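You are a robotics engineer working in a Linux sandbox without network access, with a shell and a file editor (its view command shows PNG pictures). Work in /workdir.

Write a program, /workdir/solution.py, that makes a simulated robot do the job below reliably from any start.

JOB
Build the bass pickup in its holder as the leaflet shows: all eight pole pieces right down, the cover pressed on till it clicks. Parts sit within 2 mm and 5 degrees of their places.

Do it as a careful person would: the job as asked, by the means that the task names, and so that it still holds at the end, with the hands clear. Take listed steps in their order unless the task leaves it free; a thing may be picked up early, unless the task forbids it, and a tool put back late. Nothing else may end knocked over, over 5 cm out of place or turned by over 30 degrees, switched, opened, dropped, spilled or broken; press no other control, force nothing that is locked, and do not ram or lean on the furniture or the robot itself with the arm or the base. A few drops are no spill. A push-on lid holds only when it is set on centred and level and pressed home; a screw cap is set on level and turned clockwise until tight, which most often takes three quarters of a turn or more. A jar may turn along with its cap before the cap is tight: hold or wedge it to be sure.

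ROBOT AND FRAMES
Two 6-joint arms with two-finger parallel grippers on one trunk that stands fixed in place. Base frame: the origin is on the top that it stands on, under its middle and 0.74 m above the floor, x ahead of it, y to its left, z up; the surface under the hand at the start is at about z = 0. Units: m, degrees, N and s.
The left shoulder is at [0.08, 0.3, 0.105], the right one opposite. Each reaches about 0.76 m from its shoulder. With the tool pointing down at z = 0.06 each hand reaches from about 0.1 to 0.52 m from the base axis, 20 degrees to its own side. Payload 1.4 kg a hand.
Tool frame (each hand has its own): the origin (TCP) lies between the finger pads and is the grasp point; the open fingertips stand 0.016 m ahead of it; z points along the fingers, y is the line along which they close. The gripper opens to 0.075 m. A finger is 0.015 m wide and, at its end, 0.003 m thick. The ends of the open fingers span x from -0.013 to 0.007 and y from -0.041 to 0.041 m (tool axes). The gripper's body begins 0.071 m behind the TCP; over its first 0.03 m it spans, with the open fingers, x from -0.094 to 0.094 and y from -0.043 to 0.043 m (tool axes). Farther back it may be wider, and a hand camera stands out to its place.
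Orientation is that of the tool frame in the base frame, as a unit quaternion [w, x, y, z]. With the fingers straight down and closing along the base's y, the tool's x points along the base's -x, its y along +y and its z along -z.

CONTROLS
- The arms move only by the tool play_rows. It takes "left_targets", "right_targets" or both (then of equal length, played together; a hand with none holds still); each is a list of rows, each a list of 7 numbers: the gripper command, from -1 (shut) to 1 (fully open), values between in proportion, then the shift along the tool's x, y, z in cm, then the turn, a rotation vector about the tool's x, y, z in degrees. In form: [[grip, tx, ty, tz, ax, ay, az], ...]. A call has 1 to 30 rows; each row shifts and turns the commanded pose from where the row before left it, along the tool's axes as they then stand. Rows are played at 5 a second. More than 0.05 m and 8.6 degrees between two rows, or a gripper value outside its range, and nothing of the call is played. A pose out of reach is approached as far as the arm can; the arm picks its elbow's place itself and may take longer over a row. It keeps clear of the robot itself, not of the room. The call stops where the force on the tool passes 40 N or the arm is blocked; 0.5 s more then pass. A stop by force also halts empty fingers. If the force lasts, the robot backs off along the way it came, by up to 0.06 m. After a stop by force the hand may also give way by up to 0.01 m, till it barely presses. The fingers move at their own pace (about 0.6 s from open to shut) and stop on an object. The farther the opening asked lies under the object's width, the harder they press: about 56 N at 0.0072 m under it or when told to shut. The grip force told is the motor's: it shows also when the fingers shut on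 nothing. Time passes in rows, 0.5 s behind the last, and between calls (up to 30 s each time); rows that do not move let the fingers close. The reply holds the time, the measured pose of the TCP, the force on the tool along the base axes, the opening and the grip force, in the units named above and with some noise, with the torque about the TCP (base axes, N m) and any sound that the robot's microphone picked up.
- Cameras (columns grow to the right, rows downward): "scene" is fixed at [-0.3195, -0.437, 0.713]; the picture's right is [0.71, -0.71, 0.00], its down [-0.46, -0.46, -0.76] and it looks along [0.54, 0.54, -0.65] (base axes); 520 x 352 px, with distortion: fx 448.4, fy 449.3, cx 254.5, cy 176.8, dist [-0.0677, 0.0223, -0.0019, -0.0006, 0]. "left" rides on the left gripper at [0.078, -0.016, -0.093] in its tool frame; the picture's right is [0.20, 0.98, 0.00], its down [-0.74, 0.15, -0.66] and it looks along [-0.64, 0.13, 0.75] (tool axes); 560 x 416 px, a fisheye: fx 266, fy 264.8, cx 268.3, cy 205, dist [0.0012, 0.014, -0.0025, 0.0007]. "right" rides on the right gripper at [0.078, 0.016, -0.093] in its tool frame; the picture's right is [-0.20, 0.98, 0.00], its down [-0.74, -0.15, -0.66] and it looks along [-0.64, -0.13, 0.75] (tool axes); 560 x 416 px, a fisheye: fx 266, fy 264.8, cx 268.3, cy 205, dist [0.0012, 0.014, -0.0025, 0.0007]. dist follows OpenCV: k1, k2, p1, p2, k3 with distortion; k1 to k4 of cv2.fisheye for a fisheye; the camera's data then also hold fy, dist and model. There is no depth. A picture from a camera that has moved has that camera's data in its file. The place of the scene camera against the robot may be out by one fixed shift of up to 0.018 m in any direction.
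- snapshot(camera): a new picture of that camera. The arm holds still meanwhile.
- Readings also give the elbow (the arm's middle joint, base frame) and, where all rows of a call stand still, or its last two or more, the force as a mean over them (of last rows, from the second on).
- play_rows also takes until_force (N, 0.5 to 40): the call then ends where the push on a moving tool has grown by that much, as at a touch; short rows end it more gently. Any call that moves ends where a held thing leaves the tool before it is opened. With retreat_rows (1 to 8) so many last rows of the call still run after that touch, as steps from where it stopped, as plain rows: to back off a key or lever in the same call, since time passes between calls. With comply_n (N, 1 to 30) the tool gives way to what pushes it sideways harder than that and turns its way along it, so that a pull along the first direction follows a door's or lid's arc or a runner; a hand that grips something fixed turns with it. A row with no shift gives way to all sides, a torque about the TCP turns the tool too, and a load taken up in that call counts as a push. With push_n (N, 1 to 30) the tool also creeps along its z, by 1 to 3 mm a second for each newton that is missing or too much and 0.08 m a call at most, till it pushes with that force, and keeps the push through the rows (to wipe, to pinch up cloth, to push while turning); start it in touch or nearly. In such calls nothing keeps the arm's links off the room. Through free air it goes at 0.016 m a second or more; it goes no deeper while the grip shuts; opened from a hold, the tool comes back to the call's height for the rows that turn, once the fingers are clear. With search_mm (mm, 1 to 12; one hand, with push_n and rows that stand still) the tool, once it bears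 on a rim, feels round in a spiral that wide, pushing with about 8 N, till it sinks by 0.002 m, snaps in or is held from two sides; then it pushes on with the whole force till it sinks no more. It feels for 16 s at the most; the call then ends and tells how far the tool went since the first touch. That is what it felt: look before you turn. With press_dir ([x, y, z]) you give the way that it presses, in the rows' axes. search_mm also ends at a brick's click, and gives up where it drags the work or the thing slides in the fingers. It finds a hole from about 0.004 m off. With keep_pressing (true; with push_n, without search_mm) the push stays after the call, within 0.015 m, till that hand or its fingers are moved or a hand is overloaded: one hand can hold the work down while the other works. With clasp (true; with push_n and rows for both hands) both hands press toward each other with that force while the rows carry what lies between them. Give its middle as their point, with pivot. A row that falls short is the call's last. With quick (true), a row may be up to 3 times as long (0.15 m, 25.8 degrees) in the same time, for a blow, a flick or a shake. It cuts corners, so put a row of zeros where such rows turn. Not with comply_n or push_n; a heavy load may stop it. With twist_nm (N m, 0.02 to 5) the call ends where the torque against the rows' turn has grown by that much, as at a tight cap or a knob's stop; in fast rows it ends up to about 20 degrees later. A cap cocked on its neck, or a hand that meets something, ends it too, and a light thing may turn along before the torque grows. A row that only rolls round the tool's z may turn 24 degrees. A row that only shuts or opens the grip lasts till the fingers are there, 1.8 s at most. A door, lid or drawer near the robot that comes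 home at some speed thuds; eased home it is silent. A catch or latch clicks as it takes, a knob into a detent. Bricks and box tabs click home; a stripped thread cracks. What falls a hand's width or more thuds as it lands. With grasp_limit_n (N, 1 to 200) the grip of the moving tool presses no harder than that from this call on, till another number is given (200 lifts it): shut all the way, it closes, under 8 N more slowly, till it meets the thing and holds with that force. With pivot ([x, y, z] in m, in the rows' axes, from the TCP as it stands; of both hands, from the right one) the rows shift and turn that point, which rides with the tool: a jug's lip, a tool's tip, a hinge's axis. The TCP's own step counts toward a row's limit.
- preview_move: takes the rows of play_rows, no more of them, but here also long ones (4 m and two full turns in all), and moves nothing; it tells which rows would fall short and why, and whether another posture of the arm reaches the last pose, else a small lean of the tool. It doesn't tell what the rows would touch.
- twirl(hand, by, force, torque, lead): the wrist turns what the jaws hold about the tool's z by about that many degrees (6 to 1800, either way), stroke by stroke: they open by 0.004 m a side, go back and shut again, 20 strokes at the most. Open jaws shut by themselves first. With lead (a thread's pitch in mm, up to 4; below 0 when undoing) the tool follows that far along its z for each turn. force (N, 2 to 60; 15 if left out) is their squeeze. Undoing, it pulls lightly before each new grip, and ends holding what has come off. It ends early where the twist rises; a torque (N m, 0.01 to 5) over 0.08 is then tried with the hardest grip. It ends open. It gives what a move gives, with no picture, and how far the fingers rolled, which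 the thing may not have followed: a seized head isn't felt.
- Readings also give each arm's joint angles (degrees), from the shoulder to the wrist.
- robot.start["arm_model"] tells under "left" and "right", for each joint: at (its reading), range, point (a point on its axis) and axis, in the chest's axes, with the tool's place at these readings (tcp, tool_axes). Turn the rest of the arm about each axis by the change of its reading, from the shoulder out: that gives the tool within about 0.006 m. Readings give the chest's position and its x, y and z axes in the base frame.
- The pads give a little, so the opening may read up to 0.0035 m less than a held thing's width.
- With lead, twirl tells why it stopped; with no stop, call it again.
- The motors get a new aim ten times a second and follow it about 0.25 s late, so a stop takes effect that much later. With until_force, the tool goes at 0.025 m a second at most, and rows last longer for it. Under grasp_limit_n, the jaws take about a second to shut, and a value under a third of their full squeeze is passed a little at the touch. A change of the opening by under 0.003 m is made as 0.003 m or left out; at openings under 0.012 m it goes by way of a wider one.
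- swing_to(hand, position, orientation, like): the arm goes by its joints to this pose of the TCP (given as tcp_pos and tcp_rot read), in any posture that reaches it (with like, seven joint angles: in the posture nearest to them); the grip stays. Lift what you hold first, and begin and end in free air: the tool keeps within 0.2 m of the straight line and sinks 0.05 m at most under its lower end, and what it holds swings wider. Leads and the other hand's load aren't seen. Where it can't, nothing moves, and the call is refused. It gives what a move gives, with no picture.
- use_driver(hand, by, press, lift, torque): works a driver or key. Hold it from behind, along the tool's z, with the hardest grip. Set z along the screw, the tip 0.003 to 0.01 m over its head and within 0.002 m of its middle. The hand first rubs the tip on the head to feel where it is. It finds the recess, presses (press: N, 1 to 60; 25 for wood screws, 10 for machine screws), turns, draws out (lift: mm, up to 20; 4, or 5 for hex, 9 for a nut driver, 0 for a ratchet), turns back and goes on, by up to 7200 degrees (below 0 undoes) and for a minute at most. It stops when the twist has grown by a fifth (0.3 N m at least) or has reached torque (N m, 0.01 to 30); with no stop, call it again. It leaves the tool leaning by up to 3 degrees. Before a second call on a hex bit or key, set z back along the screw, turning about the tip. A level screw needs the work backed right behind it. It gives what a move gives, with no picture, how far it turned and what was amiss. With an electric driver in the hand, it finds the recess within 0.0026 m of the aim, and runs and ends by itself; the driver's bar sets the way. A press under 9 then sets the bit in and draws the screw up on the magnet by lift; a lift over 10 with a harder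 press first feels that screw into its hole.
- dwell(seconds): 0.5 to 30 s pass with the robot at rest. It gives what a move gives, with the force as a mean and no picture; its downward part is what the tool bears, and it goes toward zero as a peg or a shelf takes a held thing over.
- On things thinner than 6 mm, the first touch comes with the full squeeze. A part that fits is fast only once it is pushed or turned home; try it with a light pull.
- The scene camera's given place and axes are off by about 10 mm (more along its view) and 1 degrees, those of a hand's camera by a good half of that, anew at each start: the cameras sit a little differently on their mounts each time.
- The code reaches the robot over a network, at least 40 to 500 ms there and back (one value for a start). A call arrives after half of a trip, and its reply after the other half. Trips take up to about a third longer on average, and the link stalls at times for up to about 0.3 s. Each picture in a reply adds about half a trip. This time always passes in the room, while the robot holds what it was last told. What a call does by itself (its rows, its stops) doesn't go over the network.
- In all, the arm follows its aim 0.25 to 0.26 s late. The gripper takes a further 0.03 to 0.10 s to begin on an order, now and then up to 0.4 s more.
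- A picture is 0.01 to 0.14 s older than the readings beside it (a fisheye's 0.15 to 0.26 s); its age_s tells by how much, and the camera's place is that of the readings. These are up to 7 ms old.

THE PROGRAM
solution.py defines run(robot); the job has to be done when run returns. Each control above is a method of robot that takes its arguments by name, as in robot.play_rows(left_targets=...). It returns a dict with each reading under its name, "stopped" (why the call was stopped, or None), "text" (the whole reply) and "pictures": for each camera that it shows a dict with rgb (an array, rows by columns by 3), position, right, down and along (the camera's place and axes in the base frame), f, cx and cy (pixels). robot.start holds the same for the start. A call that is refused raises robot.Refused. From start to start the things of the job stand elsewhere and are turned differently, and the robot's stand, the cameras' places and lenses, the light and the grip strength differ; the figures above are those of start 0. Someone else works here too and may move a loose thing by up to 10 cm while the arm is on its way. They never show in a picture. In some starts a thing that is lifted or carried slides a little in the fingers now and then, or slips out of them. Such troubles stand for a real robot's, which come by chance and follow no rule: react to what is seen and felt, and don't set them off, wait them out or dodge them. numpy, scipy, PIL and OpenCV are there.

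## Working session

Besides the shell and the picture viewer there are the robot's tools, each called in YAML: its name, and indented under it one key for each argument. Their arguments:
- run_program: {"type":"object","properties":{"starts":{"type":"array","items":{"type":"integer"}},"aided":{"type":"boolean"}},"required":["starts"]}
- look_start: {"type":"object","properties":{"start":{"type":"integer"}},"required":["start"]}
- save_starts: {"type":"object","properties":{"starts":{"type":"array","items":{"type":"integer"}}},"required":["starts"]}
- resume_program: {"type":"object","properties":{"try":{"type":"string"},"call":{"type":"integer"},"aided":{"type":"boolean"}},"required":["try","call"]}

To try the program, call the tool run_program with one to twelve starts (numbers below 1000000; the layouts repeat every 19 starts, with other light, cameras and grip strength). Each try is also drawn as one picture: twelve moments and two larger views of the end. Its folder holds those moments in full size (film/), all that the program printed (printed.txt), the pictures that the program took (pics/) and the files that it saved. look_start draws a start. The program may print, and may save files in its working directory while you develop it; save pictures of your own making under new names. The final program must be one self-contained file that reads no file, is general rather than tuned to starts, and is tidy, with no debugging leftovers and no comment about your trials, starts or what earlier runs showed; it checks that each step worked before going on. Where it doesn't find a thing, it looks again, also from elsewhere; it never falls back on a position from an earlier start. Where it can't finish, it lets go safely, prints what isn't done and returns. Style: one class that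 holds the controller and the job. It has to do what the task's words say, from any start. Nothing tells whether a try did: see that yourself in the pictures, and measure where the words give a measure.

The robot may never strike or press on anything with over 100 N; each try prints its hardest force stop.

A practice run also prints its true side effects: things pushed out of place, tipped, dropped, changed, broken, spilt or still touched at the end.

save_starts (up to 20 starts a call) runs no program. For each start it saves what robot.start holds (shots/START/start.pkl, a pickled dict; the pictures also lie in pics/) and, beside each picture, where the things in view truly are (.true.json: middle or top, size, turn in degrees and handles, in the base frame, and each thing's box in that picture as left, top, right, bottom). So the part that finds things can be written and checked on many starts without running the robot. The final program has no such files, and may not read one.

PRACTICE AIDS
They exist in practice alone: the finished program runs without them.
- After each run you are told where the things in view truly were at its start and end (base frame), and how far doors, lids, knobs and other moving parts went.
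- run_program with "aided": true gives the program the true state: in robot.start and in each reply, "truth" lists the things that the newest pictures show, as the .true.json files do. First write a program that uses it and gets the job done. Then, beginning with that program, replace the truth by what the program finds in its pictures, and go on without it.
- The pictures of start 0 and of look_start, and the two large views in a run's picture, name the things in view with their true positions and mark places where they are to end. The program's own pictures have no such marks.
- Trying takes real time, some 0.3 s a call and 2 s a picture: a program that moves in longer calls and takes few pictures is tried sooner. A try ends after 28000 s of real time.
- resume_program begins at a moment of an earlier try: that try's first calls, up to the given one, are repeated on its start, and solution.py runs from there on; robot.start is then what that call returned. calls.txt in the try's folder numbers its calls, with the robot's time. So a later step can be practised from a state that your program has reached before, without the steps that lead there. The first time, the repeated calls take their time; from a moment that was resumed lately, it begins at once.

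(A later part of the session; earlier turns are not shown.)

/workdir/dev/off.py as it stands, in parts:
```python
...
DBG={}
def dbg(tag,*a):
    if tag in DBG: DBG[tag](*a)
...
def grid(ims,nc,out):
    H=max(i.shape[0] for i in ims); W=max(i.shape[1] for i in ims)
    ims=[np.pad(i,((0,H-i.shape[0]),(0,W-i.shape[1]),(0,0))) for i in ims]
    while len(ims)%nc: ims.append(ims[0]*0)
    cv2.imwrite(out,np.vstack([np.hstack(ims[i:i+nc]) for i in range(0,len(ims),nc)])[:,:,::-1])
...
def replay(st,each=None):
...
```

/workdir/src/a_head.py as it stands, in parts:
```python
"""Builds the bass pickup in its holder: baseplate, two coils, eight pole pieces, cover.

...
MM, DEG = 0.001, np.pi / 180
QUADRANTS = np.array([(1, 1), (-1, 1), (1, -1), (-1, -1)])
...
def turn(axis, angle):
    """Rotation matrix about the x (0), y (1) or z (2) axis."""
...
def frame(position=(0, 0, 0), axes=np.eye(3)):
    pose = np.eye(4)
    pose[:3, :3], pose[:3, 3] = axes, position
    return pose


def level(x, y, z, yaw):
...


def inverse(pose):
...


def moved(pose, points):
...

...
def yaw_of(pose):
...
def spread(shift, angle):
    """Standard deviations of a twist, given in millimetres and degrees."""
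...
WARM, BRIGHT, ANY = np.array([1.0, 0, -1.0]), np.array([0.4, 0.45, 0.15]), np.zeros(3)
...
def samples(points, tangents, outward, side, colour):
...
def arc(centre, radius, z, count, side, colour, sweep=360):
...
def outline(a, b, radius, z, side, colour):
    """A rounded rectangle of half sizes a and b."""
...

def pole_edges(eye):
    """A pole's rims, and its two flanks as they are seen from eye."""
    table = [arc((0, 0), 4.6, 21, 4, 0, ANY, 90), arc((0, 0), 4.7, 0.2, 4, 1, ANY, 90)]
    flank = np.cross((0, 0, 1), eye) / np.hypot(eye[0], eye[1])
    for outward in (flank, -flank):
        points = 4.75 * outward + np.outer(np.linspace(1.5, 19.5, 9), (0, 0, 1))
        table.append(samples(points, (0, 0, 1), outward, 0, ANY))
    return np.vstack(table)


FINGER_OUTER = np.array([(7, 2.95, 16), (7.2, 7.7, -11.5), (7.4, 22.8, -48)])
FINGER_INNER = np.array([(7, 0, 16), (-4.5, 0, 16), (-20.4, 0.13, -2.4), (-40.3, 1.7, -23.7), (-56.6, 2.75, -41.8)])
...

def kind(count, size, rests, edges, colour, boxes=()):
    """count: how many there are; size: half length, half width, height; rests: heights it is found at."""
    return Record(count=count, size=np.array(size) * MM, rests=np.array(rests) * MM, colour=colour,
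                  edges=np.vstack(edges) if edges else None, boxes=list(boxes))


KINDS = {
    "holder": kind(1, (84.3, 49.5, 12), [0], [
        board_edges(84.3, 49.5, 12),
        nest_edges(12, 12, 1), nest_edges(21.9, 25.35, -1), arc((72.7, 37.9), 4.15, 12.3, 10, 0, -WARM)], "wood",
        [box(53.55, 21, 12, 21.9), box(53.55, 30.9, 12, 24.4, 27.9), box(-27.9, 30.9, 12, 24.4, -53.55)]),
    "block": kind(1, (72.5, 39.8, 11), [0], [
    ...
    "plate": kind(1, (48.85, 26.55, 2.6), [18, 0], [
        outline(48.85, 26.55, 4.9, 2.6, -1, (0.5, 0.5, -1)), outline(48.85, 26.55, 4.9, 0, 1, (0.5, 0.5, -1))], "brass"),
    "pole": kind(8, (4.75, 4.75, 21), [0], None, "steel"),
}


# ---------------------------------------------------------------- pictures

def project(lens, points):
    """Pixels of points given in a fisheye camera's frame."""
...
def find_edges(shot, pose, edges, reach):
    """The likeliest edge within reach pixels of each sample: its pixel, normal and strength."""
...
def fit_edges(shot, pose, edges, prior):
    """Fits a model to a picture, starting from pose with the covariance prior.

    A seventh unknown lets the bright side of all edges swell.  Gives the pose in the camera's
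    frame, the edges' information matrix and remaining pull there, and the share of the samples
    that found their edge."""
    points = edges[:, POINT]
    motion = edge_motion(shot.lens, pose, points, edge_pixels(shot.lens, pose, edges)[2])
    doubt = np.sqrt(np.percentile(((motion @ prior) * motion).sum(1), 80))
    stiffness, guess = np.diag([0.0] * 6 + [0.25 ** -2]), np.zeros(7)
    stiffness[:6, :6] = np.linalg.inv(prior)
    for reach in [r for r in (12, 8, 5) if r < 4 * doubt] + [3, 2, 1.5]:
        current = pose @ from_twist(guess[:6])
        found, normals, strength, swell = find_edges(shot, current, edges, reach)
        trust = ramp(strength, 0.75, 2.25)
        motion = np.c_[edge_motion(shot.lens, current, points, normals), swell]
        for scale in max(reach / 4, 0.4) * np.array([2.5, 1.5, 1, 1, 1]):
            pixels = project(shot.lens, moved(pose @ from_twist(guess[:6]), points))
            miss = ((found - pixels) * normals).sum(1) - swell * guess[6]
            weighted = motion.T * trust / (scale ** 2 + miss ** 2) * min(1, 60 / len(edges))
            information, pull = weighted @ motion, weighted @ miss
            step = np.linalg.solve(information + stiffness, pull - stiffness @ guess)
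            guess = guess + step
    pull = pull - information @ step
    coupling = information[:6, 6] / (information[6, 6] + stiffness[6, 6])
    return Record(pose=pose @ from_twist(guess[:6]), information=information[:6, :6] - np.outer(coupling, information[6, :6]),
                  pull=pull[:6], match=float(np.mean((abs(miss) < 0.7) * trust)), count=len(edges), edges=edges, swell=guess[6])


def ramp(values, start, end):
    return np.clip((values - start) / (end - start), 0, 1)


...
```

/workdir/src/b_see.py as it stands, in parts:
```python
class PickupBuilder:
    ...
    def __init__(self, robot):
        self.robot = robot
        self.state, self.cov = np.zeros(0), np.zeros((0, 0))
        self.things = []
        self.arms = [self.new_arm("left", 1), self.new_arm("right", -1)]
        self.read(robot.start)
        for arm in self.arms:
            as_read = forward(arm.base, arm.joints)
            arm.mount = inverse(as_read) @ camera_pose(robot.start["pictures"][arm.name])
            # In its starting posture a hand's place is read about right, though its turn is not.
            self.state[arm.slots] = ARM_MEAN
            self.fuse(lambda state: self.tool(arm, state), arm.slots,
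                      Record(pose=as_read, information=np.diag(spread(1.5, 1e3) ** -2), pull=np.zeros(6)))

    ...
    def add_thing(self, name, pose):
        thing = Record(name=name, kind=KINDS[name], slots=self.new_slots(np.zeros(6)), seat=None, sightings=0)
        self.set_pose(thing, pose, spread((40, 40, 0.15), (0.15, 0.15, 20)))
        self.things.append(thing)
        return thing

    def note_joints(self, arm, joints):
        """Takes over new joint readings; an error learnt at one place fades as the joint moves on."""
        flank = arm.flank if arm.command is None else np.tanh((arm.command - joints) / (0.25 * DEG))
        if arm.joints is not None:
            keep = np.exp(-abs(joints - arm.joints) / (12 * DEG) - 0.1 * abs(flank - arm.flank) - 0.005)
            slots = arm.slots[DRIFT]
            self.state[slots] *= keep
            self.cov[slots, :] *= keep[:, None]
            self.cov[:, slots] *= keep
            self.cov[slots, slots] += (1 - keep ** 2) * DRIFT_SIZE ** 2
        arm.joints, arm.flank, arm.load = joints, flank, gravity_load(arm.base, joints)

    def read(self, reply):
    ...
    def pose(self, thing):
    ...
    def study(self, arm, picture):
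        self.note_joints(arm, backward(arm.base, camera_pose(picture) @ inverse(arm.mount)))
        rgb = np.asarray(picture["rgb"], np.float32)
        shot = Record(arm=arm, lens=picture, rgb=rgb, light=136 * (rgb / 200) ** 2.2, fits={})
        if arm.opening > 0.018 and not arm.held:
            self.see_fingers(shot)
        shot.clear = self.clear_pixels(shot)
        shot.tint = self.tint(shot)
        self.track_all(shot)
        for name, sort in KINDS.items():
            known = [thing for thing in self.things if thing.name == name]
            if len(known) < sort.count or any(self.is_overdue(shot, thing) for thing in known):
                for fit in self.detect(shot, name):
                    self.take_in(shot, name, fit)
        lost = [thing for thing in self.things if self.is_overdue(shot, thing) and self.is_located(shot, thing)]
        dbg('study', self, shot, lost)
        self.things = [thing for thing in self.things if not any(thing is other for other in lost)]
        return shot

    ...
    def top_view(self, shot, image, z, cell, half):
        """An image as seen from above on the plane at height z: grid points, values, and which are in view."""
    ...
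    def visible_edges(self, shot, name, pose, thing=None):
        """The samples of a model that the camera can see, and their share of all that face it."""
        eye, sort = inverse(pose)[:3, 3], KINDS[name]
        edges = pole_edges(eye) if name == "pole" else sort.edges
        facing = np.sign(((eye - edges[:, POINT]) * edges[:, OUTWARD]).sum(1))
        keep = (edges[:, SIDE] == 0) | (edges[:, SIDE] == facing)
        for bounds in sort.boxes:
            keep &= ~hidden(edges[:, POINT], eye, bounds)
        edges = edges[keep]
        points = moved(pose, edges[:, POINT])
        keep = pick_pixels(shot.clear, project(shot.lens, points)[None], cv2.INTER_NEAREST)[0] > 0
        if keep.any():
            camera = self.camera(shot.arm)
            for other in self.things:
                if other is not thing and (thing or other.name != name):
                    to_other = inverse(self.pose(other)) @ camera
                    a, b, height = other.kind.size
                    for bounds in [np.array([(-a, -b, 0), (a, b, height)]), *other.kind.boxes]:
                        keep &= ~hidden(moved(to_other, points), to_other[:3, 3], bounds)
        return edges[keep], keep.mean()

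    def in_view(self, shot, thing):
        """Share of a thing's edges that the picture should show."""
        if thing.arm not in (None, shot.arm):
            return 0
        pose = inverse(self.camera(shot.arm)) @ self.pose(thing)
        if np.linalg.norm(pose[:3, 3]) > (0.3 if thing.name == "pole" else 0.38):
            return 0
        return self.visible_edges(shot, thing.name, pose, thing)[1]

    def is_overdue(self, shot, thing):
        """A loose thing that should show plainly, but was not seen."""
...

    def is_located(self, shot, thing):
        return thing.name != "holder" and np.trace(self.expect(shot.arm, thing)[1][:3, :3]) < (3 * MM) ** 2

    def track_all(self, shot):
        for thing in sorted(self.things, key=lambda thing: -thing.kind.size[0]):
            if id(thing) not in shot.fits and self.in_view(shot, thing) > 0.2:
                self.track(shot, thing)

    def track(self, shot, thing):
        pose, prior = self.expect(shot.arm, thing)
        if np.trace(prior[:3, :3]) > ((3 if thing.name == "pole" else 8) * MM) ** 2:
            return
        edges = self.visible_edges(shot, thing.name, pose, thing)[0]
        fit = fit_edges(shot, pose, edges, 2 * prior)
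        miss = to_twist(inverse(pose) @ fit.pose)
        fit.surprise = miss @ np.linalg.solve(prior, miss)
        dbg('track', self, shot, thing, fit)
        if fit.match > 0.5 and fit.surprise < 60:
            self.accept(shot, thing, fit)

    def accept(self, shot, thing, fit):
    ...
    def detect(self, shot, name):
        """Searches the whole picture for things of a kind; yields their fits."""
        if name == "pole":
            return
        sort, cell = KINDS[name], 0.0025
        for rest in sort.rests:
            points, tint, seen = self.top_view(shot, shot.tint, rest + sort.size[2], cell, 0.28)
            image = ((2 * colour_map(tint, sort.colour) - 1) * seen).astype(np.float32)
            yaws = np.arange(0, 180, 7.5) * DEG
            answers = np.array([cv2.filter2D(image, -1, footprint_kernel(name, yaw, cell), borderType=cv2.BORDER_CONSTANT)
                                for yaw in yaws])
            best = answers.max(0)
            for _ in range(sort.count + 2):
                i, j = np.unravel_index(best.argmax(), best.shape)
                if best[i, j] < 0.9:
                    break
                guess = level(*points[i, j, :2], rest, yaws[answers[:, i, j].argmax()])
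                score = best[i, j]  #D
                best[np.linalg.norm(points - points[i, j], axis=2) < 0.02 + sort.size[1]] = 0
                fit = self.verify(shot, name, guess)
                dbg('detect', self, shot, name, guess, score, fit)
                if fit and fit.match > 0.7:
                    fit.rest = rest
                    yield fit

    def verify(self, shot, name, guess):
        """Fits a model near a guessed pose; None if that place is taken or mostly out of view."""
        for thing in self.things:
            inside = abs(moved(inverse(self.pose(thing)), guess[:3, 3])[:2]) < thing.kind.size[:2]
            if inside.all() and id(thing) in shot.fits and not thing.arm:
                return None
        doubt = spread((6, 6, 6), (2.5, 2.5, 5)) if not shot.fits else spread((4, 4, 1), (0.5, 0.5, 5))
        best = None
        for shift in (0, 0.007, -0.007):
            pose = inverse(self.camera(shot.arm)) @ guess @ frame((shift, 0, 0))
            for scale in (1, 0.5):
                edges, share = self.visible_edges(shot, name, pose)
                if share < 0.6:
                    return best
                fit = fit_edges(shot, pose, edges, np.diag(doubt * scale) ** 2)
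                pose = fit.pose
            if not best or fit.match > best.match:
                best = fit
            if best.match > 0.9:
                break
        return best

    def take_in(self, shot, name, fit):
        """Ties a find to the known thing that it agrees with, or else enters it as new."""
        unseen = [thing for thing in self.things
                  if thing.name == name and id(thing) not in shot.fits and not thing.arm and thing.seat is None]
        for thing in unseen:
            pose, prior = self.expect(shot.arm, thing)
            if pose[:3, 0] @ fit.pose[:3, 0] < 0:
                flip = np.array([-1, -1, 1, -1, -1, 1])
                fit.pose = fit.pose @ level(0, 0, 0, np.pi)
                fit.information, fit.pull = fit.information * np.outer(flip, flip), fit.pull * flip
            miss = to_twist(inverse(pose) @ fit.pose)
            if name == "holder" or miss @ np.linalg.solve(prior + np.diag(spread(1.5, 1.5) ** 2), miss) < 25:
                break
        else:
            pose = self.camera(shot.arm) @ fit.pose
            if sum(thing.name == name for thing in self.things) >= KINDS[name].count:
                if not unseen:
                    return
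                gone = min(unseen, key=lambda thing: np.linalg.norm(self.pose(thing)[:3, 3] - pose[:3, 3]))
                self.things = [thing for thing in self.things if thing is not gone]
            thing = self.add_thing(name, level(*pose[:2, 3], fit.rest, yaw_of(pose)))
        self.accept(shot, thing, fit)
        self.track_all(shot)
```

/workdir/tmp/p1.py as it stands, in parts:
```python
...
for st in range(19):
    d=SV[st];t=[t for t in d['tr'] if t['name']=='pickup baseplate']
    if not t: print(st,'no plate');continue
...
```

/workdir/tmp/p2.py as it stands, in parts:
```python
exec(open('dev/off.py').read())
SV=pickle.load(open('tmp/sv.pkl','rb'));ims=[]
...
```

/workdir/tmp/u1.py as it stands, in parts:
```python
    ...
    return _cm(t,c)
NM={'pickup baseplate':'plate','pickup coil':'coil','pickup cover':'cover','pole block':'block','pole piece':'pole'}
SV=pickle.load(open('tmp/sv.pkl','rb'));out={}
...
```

View /workdir/tmp/a.png

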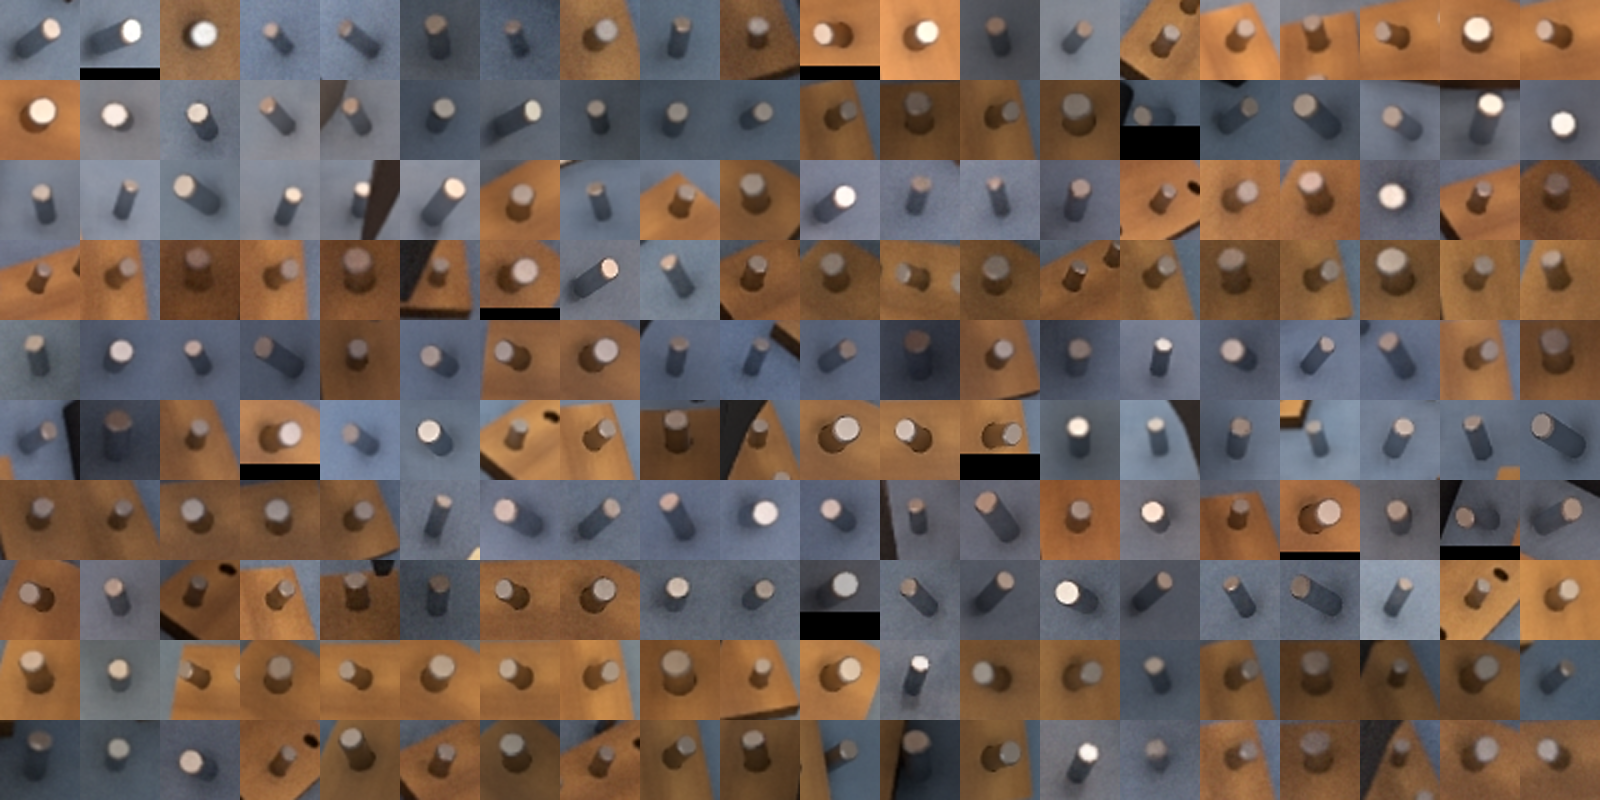

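```bash
cd /workdir; python3 - <<'E'
p='src/a_head.py';s=open(p).read()
s=s.replace('''    table = [arc((0, 0), 4.6, 21, 4, 0, ANY, 90), arc((0, 0), 4.7, 0.2, 4, 1, ANY, 90)]
''','''    table = [arc((0, 0), 4.6, 21, 4, 0, ANY, 90), arc((0, 0), 4.7, 0.2, 3, 1, ANY, 90)]
''')
s+='''

def disc_contrast(image, cell):
    """How far a pole's top stands out from nearly all that lies around it."""
    smooth = cv2.GaussianBlur(image, (0, 0), 0.0014 / cell)
    around = [np.roll(smooth, np.round(0.008 / cell * np.array([np.cos(a), np.sin(a)])).astype(int), (0, 1))
              for a in np.arange(12) * 30 * DEG]
    return smooth - np.sort(around, axis=0)[-3], np.median(around, axis=0)
'''
s=s.replace('''    "pole": kind(8, (4.75, 4.75, 21), [0], None, "steel"),
}
''','''    "pole": kind(8, (4.75, 4.75, 21), [0], None, "steel"),
}
BLOCK_HOLES = np.array([(x, y, 4) for x in (-54, -18, 18, 54) for y in (-22, 22)]) * MM
LEAFLET_LENGTH, LEAFLET_HEIGHT, LEAFLET_LEAN = 0.42, 0.27, 20 * DEG
''')
open(p,'w').write(s)
p='src/b_see.py';s=open(p).read()
s=s.replace('''        if name == "pole":
            return
        sort, cell''','''        if name == "pole":
            yield from self.detect_poles(shot)
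            return
        sort, cell''')
s=s.replace('''                if fit and fit.match > 0.7:
                    fit.rest = rest
                    yield fit
''','''                if fit and fit.match > 0.7 and fit.match * fit.share > 0.6:
                    fit.rest = rest
                    yield fit

    def detect_poles(self, shot):
        """A standing pole's top is redder than the table, and bluer than the block."""
        cell, guesses, camera = 0.00125, [], self.camera(shot.arm)
        points, tint, seen = self.top_view(shot, shot.tint, 0.021, cell, 0.22)
        contrast = disc_contrast(1.5 * tint[..., 0] - 0.5 * tint[..., 2], cell)[0]
        on_table = disc_contrast(tint[..., 0] - tint[..., 2], cell)[1] < 0.3
        peaks = (contrast == cv2.dilate(contrast, np.ones((11, 11)))) & (contrast > 0.1) & on_table & seen
        guesses += [frame((x, y, 0)) for x, y, _ in points[peaks][np.argsort(-contrast[peaks])][:20]]
        for block in self.named("block"):
            if id(block) in shot.fits:
                points, tint, seen = self.top_view(shot, shot.tint, 0.025, cell, 0.22)
                contrast = disc_contrast(tint[..., 2], cell)[0] * seen
                for hole in moved(self.pose(block), BLOCK_HOLES):
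                    near = np.linalg.norm(points[..., :2] - hole[:2], axis=2) < 0.003
                    if near.any() and contrast[near].max() > 0.15:
                        guesses.append(frame(hole))
        for guess in guesses:
            if np.linalg.norm(guess[:3, 3] - camera[:3, 3]) < POLE_RANGE and self.on_work_area(guess[:3, 3]):
                fit = self.verify(shot, "pole", guess)
                dbg('detect', self, shot, "pole", guess, 0, fit)
                if fit and fit.match > 0.6:
                    fit.rest = guess[2, 3]
                    yield fit

    def on_work_area(self, point):
        return (0.02 < point[0] < 0.56 and abs(point[1]) < 0.56 and np.hypot(*point[:2]) > 0.055
                and all(np.linalg.norm(point[:2] - arm.base[:2]) > 0.05 for arm in self.arms))

    def note_leaflet(self, shot):
        """Collects the places where the table ends against pale paper."""
        points, tint, seen = self.top_view(shot, shot.tint, 0, 0.004, 0.3)
        warmth = tint[..., 0] - tint[..., 2]
        table, paper = seen & (warmth < 0.22), seen & (warmth > 0.22) & (warmth < 0.8) & (tint.mean(-1) > -0.1)
        border = table[:-3] & table[1:-2] & paper[2:-1] & paper[3:]
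        border &= np.linalg.norm(points[2:-1] - self.camera(shot.arm)[:3, 3], axis=2) < 0.36
        self.paper_border = np.vstack([self.paper_border, points[2:-1][border][:, :2] - (0.002, 0)])

    def find_leaflet(self):
        """The leaflet's foot is the longest straight border: its middle, facing away, and half its length."""
        border, best = self.paper_border[self.paper_border[:, 0] > 0.3], (0,)
        for yaw in np.arange(-30, 30.1, 1) * DEG:
            depth, along = (border @ turn(2, yaw)[:2, :2]).T
            for distance in np.arange(0.33, 0.62, 0.002):
                bins = np.unique(np.round(along[abs(depth - distance) < 0.003] / 0.006)) * 0.006
                if len(bins) > best[0]:
                    best = len(bins), yaw, distance, bins
        if best[0] < 20:
            return None
        _, yaw, distance, bins = best
        starts = np.arange(bins[0] - LEAFLET_LENGTH, bins[-1], 0.005)
        counts = np.array([np.sum((bins > start) & (bins < start + LEAFLET_LENGTH)) for start in starts])
        first, last = starts[counts >= counts.max() - 2][[0, -1]]
        return level(0, 0, 0, yaw) @ frame((distance, (first + last + LEAFLET_LENGTH) / 2, 0)), (last - first + LEAFLET_LENGTH) / 2
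''')
s=s.replace('''            inside = abs(moved(inverse(self.pose(thing)), guess[:3, 3])[:2]) < thing.kind.size[:2]
            if inside.all() and id(thing) in shot.fits and not thing.arm:
                return None
        doubt = spread((6, 6, 6), (2.5, 2.5, 5)) if not shot.fits else spread((4, 4, 1), (0.5, 0.5, 5))
        best = None
        for shift in (0, 0.007, -0.007):
''','''            inside = abs(moved(inverse(self.pose(thing)), guess[:3, 3])[:2]) < thing.kind.size[:2] + 0.003
            in_block = thing.name == "block" and name == "pole" and guess[2, 3] > 0.002
            if inside.all() and not thing.arm and not in_block and (id(thing) in shot.fits or thing.seat is not None):
                return None
        doubt = spread((4, 4, 3), (2, 2, 5)) if not shot.fits else spread((4, 4, 1), (0.5, 0.5, 5))
        if name == "pole":
            doubt = np.minimum(doubt, spread((1, 1, 3), (2, 2, 0.1)))
        best = None
        for shift in (0,) if name == "pole" else (0, 0.007, -0.007):
''')
s=s.replace('''                pose = fit.pose
            if not best''','''                pose, fit.share = fit.pose, share
            if not best''')
s=s.replace('''        self.things = []
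''','''        self.things, self.paper_border = [], np.zeros((0, 2))
''',1)
s=s.replace('''        self.track_all(shot)
        for name, sort in KINDS.items():
            known = [thing for thing in self.things if thing.name == name]
            if len(known) < sort.count or any(self.is_overdue(shot, thing) for thing in known):''','''        self.track_all(shot)
        self.note_leaflet(shot)
        for name, sort in KINDS.items():
            known = self.named(name)
            if len(known) < sort.count or name == "pole" or any(self.is_overdue(shot, thing) for thing in known):''')
s=s.replace('''    def note_joints(self''','''    def named(self, name):
        return [thing for thing in self.things if thing.name == name]

    def note_joints(self''')
s=s.replace('''            if sum(thing.name == name for thing in self.things) >= KINDS[name].count:''','''            if name != "pole" and len(self.named(name)) >= KINDS[name].count:''')
s=s.replace('''(0.3 if thing.name == "pole" else 0.38)''','''(POLE_RANGE if thing.name == "pole" else 0.38)''')
s=s.replace('''            thing = self.add_thing(name, level(*pose[:2, 3], fit.rest, yaw_of(pose)))''','''            thing = self.add_thing(name, level(*pose[:2, 3], fit.rest, 0 if name == "pole" else yaw_of(pose)))''')
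s=s.replace('''spread((40, 40, 0.15), (0.15, 0.15, 20)))''','''spread((40, 40, 0.15), (0.15, 0.15, 0.01 if name == "pole" else 20)))''')
open(p,'w').write(s)
p='src/a_head.py';s=open(p).read()
s=s.replace("LEAFLET_LENGTH,","POLE_RANGE = 0.3      # beyond this a pole is too small to be told\nLEAFLET_LENGTH,",1)
open(p,'w').write(s)
E
cat > tmp/t5.py <<'E'
exec(open('dev/off.py').read())
NM={'pickup baseplate':'plate','pickup coil':'coil','pickup cover':'cover','pole block':'block','pole piece':'pole'}
sur=[];det=[]
DBG['track']=lambda B,s,t,f:sur.append((t.name,f.match,f.surprise))
DBG['detect']=lambda B,s,n,g,sc,f:f and det.append((n,g[:3,3],f.match,f.share,np.linalg.norm(f.pose[:3,3])))
DBG['study']=lambda B,s,l:l and print('    lost',[(t.name,B.pose(t)[:2,3]) for t in l])
alld=[]
for st in range(int(sys.argv[1]),19,2):
    det.clear();t0=time.time();B,tr=replay(st)
    tr=[t for t in json.load(open(glob.glob(f'shots/{st}/pics/*scene.true.json')[0]))['things']]+tr
    T={}
    for u in tr: T[u['name'],tuple(np.round(u['centre'][:2],2))]=u
    miss=[];err=[];used=set()
    for u in T.values():
        if u['name'] in NM:
            c=[(np.linalg.norm(B.pose(t)[:2,3]-u['centre'][:2]),id(t)) for t in B.named(NM[u['name']])]
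            if c and min(c)[0]<0.01: err.append(min(c)[0]);used.add(min(c)[1])
            else: miss.append((NM[u['name']],u['centre'][:2]))
    for d in det:
        c=[np.linalg.norm(d[1][:2]-u['centre'][:2]) for u in T.values() if NM.get(u['name'])==d[0]]
        alld.append((d[0],bool(c) and min(c)<0.02,*d[2:]))
    lf=B.find_leaflet();u=[u for u in T.values() if u['name']=='leaflet'][0];y=u['yaw']*DEG+np.pi/2
    print(st,'%.0fs'%(time.time()-t0),'maxerr %.1f'%(1000*max(err)),'miss',miss,'false',[(t.name,B.pose(t)[:3,3],t.sightings) for t in B.things if id(t) not in used and t.name!='holder'],
      'leaf',lf and (moved(inverse(level(*u['centre'][:2],0,y)),lf[0][:3,3])[:2]*1000,round((yaw_of(lf[0])-y)/DEG,1),round(lf[1],3)),flush=True)
for n in ('plate','pole'):
    a=np.array([s[1:] for s in sur if s[0]==n])
    print(n,len(a),'match',np.percentile(a[:,0],[2,5,10,25,50]),'surprise',np.percentile(a[:,1],[50,75,90,97]))
    for ok in (True,False):
        a=np.array([d[2:] for d in alld if d[0]==n and d[1]==ok])
        if len(a): print('  det',ok,len(a),np.percentile(a[:,0],[0,5,10,25,50,75,90,100]))
E
export OMP_NUM_THREADS=1; (python3 tmp/t5.py 0 > tmp/o0 2>&1 &  python3 tmp/t5.py 1 > tmp/o1 2>&1; wait); cat tmp/o0 tmp/o1
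```

```text
0 5s maxerr 2.0 miss [] false [] leaf (array([-93.95,  -3.04]), np.float64(-0.0), np.float64(0.225))
2 7s maxerr 1.4 miss [] false [] leaf (array([-94.24,  54.97]), np.float64(0.0), np.float64(0.28))
4 6s maxerr 2.6 miss [] false [] leaf (array([-94.77, -73.72]), np.float64(-1.0), np.float64(0.293))
    lost [('pole', array([ 0.33, -0.1 ]))]
6 6s maxerr 1.5 miss [('pole', [0.326, -0.102])] false [] leaf (array([-91.05,   1.83]), np.float64(0.0), np.float64(0.25))
8 5s maxerr 2.6 miss [] false [] leaf (array([-93.34,  -5.65]), np.float64(0.0), np.float64(0.245))
10 7s maxerr 2.3 miss [] false [] leaf (array([-93.78,   4.82]), np.float64(0.0), np.float64(0.238))
12 6s maxerr 2.1 miss [] false [] leaf (array([-95.13,  -1.65]), np.float64(-0.0), np.float64(0.222))
    lost [('pole', array([ 0.32, -0.1 ]))]
14 5s maxerr 2.1 miss [('pole', [0.323, -0.103])] false [] leaf (array([-101.4,  -69.7]), np.float64(4.0), np.float64(0.293))
16 6s maxerr 1.7 miss [] false [] leaf (array([-92.62, -39.7 ]), np.float64(-1.0), np.float64(0.27))
18 7s maxerr 2.4 miss [] false [] leaf (array([-94.47,  38.93]), np.float64(-0.0), np.float64(0.273))
plate 22 match [0.9  0.91 0.95 0.97 1.  ] surprise [ 5.2   9.67 13.8  25.98]
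  det True 10 [0.87 0.9  0.93 1.   1.   1.   1.   1.  ]
  det False 29 [0.3  0.32 0.33 0.37 0.44 0.61 0.69 0.75]
pole 157 match [0.47 0.62 0.69 0.75 0.82] surprise [2.27 3.61 5.28 7.6 ]
  det True 84 [0.4  0.65 0.7  0.78 0.86 0.93 0.96 1.  ]
  det False 24 [0.03 0.09 0.14 0.17 0.22 0.38 0.45 0.51]
1 5s maxerr 2.9 miss [] false [] leaf (array([-97.33, -26.52]), np.float64(0.0), np.float64(0.278))
3 6s maxerr 1.5 miss [] false [] leaf (array([-96.72, -14.9 ]), np.float64(-0.0), np.float64(0.283))
5 5s maxerr 2.4 miss [] false [('pole', array([0.16, 0.31, 0.  ]), 1)] leaf (array([-93.07, -13.5 ]), np.float64(0.0), np.float64(0.232))
7 6s maxerr 1.9 miss [] false [] leaf (array([-92.91,  19.  ]), np.float64(0.0), np.float64(0.245))
9 6s maxerr 5.6 miss [] false [] leaf (array([-95.95, -69.1 ]), np.float64(2.0), np.float64(0.29))
11 5s maxerr 2.3 miss [] false [] leaf (array([-94.56,  18.49]), np.float64(1.0), np.float64(0.253))
13 6s maxerr 1.5 miss [('pole', [0.221, -0.225])] false [] leaf (array([-93.39,  10.6 ]), np.float64(0.0), np.float64(0.238))
15 7s maxerr 3.6 miss [('coil', [0.423, 0.055])] false [('coil', array([ 0.42,  0.07, -0.  ]), 6)] leaf (array([-92.22,  41.  ]), np.float64(-1.0), np.float64(0.28))
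17 5s maxerr 2.3 miss [] false [] leaf None
plate 26 match [0.21 0.34 0.35 0.78 1.  ] surprise [ 2.9   6.92 16.03 27.81]
  det True 10 [0.92 0.94 0.96 0.98 1.   1.   1.   1.  ]
  det False 28 [0.16 0.26 0.31 0.36 0.46 0.56 0.69 0.79]
pole 150 match [0.42 0.56 0.64 0.71 0.79] surprise [ 2.02  4.13  7.49 11.56]
  det True 75 [0.49 0.63 0.68 0.75 0.82 0.89 0.93 0.96]
  det False 20 [0.06 0.14 0.14 0.19 0.23 0.38 0.47 0.65]
```

```bash
cd /workdir; cat >> dev/off.py <<'E'
def fitcrop(s,f,half=70,sc=3,label=None,pose=None):
    pose=f.pose if pose is None else pose
    found,nn,stg,_=find_edges(s,pose,f.edges,1.5);px=project(s.lens,moved(pose,f.edges[:,POINT]));ok=(abs(((found-px)*nn).sum(1))<0.7)*ramp(stg,.75,2.25)>.5
    c=px.mean(0).astype(int);im=np.pad(s.rgb.astype(np.uint8),((300,300),(300,300),(0,0)))[c[1]+300-half:c[1]+300+half,c[0]+300-half:c[0]+300+half]
    im=cv2.resize(im,None,fx=sc,fy=sc,interpolation=cv2.INTER_CUBIC)
    for u,o in zip(px,ok): cv2.circle(im,tuple(int(a) for a in (u-c+half+.5)*sc),1,(0,255,0) if o else (255,0,0),-1)
    im=im[::-1,::-1].copy()
    if label: cv2.putText(im,label,(3,14),0,0.5,(255,255,255),1)
    return im
E
cat > tmp/t6.py <<'E'
exec(open('dev/off.py').read())
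ims=[]
def tr(B,s,t,f):
    if t.name=='plate' and (f.match<0.8 or f.surprise>12): ims.append(fitcrop(s,f,label='%d m%.2f s%.0f'%(st,f.match,f.surprise)))
DBG['track']=tr
for st in (5,15,17,8,13,18,9,0): replay(st)
grid(ims[:12],4,'tmp/a.png')
E
python3 tmp/t6.py && echo ok
```

```text
ok
```

View /workdir/tmp/a.png

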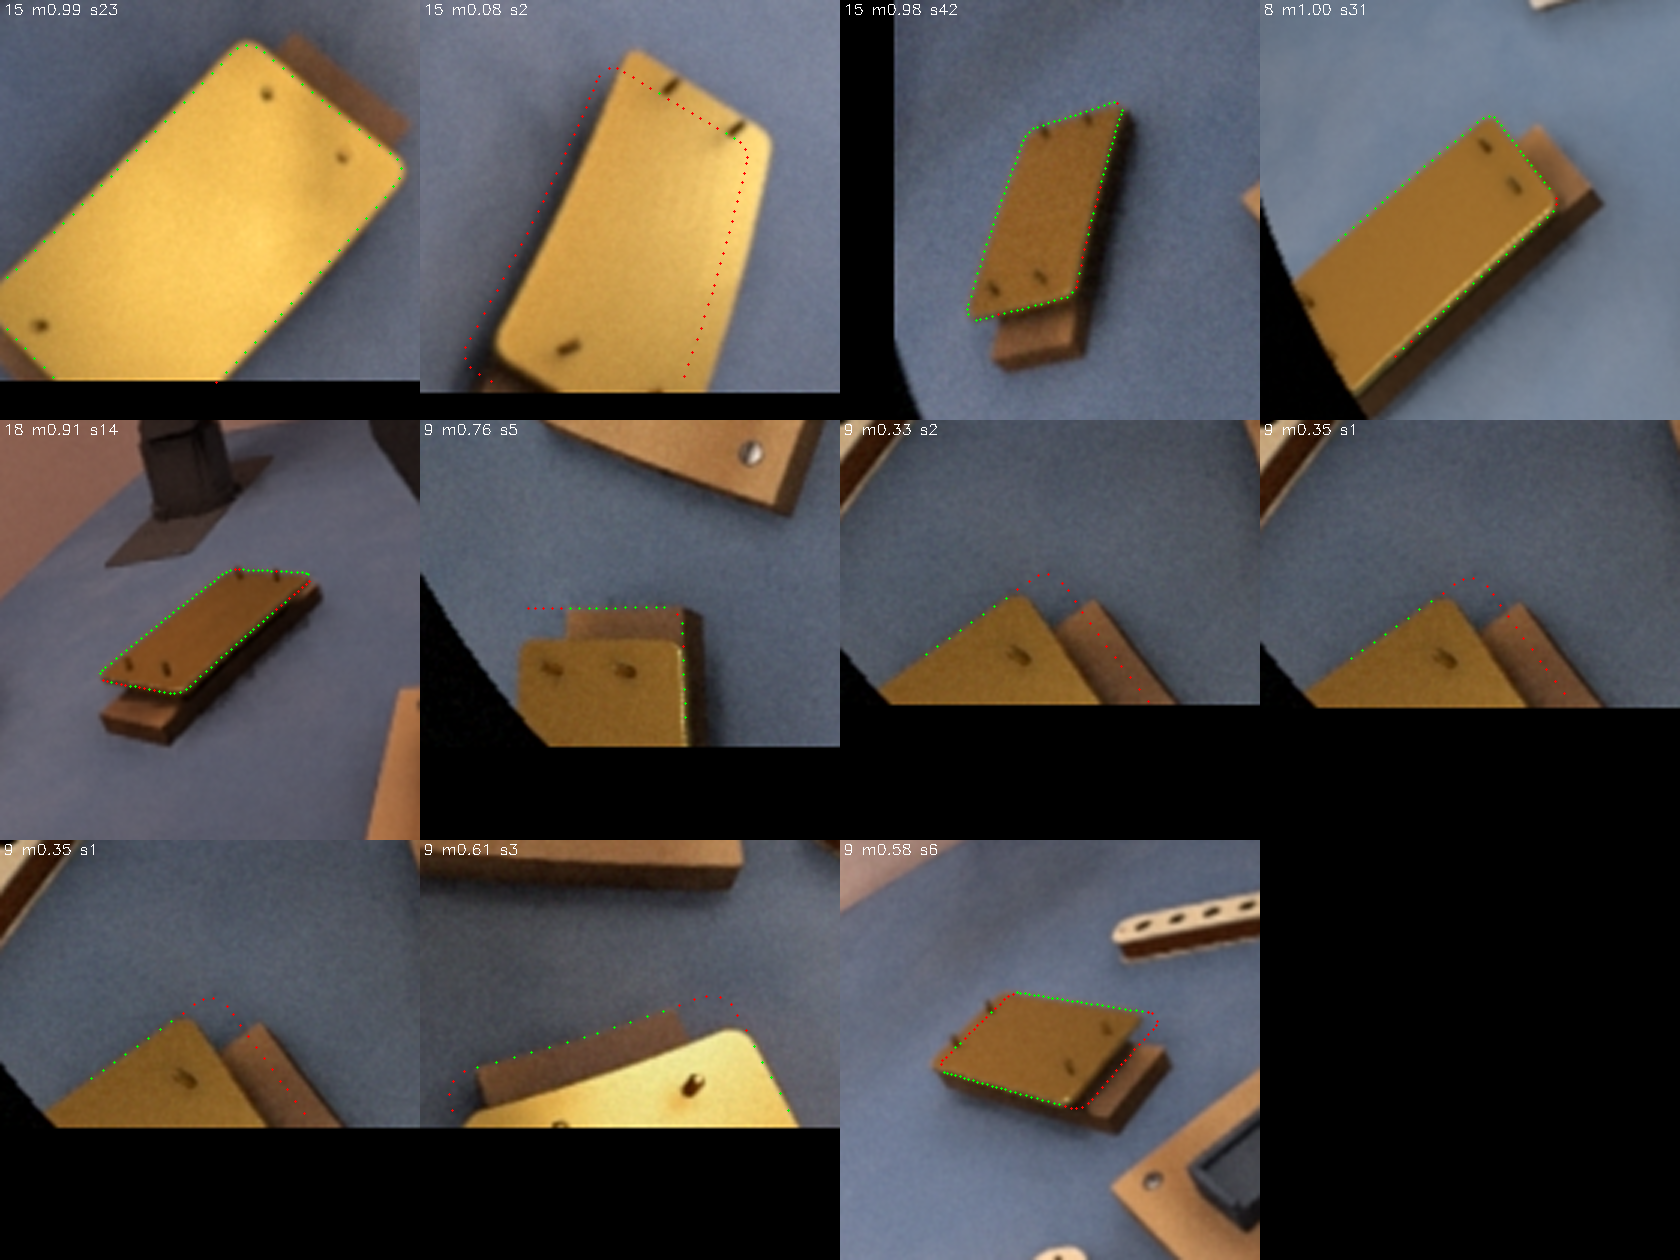

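```bash
cd /workdir; python3 - <<'E'
p='src/a_head.py';s=open(p).read()
a=s.index("def pole_edges(eye):");b=s.index("FINGER_OUTER =")
s=s[:a]+'''def post_edges(eye, x, y, radius, heights, colour):
    """The two flanks of an upright round post, as they are seen from eye."""
    flank = np.cross((0, 0, 1), eye / MM - (x, y, 0))
    flank /= np.linalg.norm(flank) + 1e-12
    return np.vstack([samples([(x, y, z) + radius * outward for z in heights], (0, 0, 1), outward, 0, colour)
                      for outward in (flank, -flank)])


'''+s[b:]
a=s.index("def kind(");b=s.index("KINDS = {")
s=s[:a]+'''def kind(count, size, rests, edges, colour, boxes=(), posts=()):
    """count: how many there are; size: half length, half width, height; rests: heights it is found at."""
    return Record(count=count, size=np.array(size) * MM, rests=np.array(rests) * MM, colour=colour,
                  edges=np.vstack(edges), boxes=list(boxes), posts=posts)


'''+s[b:]
s=s.replace('''outline(48.85, 26.55, 4.9, 0, 1, (0.5, 0.5, -1))], "brass"),
    "pole": kind(8, (4.75, 4.75, 21), [0], None, "steel"),''','''outline(48.85, 26.55, 4.9, 0, 1, (0.5, 0.5, -1))], "brass",
        posts=[(x, y, 1.3, (3.5, 5, 6.5, 8), -BRIGHT) for x, y in QUADRANTS * (40.45, 12)]),
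    "pole": kind(8, (4.75, 4.75, 21), [0], [arc((0, 0), 4.6, 21, 4, 0, ANY, 90), arc((0, 0), 4.7, 0.2, 3, 1, ANY, 90)], "steel",
                 posts=[(0, 0, 4.75, np.linspace(1.5, 19.5, 9), ANY)]),''')
s=s.replace('''match=float(np.mean((abs(miss) < 0.7) * trust)), count=len(edges), edges=edges, swell=guess[6])''','''found=(abs(miss) < 0.7) * trust, match=np.mean((abs(miss) < 0.7) * trust), edges=edges,
                  swell=guess[6])''')
s=s.replace('''def ramp(values''','''def ends_found(fit, length):
    """For each end of a long thing: 1 if its edge was found, -1 if it was not, 0 if it is out of view."""
    ends = [fit.found[sign * fit.edges[:, 0] > length - 0.003] for sign in (1, -1)]
    return np.array([0 if len(end) < 4 else 1 if end.mean() > 0.35 else -1 for end in ends])


def ramp(values''')
open(p,'w').write(s)
p='src/b_see.py';s=open(p).read()
s=s.replace('''        edges = pole_edges(eye) if name == "pole" else sort.edges
''','''        edges = np.vstack([sort.edges, *[post_edges(eye, *post) for post in sort.posts]])
''')
s=s.replace('''                if fit and fit.match > 0.7 and fit.match * fit.share > 0.6:
''','''                if fit and fit.match > 0.7 and ends_found(fit, sort.size[0]).sum() >= (1 if sort.colour == "wood" else 2):
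''')
s=s.replace('''        if fit.match > 0.5 and fit.surprise < 60:
            self.accept(shot, thing, fit)
''','''        slid = thing.name != "pole" and thing.seat is None and ends_found(fit, thing.kind.size[0]).min() < 0
        if fit.match > 0.5 and fit.surprise < 60 and not slid:
            self.accept(shot, thing, fit)
        elif fit.match < 0.3:
            shot.absent.append(thing)
''')
s=s.replace("** 2.2, fits={})","** 2.2, fits={}, absent=[])")
s=s.replace('''        lost = [thing for thing in self.things if self.is_overdue(shot, thing) and self.is_located(shot, thing)]
''','''        lost = [thing for thing in shot.absent if thing.name != "holder" and self.is_overdue(shot, thing)]
''')
a=s.index("    def is_located(");b=s.index("    def track_all(")
s=s[:a]+s[b:]
s=s.replace("pose, fit.share = fit.pose, share","pose = fit.pose")
open(p,'w').write(s)
E
sed -i 's/f.match,f.share,/f.match,0,/' tmp/t5.py
export OMP_NUM_THREADS=1; (python3 tmp/t5.py 0 > tmp/o0 2>&1 &  python3 tmp/t5.py 1 > tmp/o1 2>&1; wait); cat tmp/o0 tmp/o1 | sed 's/leaf.*//'
```

```text
0 6s maxerr 2.0 miss [] false [] 
2 7s maxerr 1.4 miss [] false [] 
4 6s maxerr 2.5 miss [] false [] 
6 6s maxerr 1.5 miss [] false [] 
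8 6s maxerr 2.6 miss [] false [] 
10 7s maxerr 2.4 miss [] false [] 
12 5s maxerr 2.2 miss [] false [('pole', array([ 0.26,  0.3 , -0.  ]), 1)] 
14 5s maxerr 2.1 miss [] false [] 
16 6s maxerr 1.8 miss [] false [] 
18 6s maxerr 2.4 miss [] false [] 
plate 20 match [0.92 0.95 0.96 0.97 1.  ] surprise [ 5.84  9.52 17.63 19.6 ]
  det True 14 [0.6  0.65 0.74 0.9  0.96 0.98 0.99 1.  ]
  det False 26 [0.23 0.24 0.25 0.29 0.35 0.47 0.55 0.64]
pole 159 match [0.4  0.55 0.68 0.75 0.82] surprise [2.32 3.75 5.28 7.53]
  det True 84 [0.4  0.65 0.7  0.78 0.86 0.93 0.96 0.96]
  det False 27 [0.03 0.09 0.11 0.18 0.28 0.38 0.48 0.65]
1 5s maxerr 2.9 miss [] false [] 
3 5s maxerr 1.4 miss [] false [] 
5 7s maxerr 2.2 miss [('coil', [0.152, 0.275])] false [('pole', array([0.16, 0.31, 0.  ]), 1)] 
7 6s maxerr 1.8 miss [] false [] 
9 6s maxerr 1.7 miss [] false [] 
11 6s maxerr 2.2 miss [] false [] 
13 6s maxerr 1.6 miss [('pole', [0.221, -0.225])] false [] 
    lost [('coil', array([0.42, 0.06])), ('coil', array([0.42, 0.06]))]
15 8s maxerr 3.2 miss [('pole', [0.135, -0.079])] false [] 
17 5s maxerr 2.7 miss [] false [] 
plate 26 match [0.32 0.41 0.65 0.93 0.96] surprise [ 4.72  9.6  14.22 18.06]
  det True 11 [0.86 0.87 0.89 0.93 0.98 1.   1.   1.  ]
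  det False 19 [0.16 0.23 0.27 0.31 0.36 0.46 0.52 0.54]
pole 149 match [0.42 0.58 0.64 0.71 0.79] surprise [1.98 3.74 6.02 9.38]
  det True 74 [0.49 0.63 0.68 0.75 0.82 0.89 0.93 0.96]
  det False 22 [0.13 0.14 0.14 0.2  0.25 0.39 0.5  0.6 ]
```

```bash
cd /workdir; cat > tmp/t6.py <<'E'
exec(open('dev/off.py').read())
ims=[]
def tr(B,s,t,f):
    if t.name in('coil','plate') and (f.match<0.9 or f.surprise>12): ims.append(fitcrop(s,f,label='%d tr m%.2f s%.0f'%(st,f.match,f.surprise)))
def de(B,s,n,g,sc,f):
    if n=='coil' and f and f.match>.5: ims.append(fitcrop(s,f,label='%d det m%.2f %s'%(st,f.match,ends_found(f,0.04485))))
DBG['track']=tr;DBG['detect']=de
for st in (15,5): replay(st)
grid(ims[:12],4,'tmp/a.png')
E
python3 tmp/t6.py && echo ok
```

```text
ok
```

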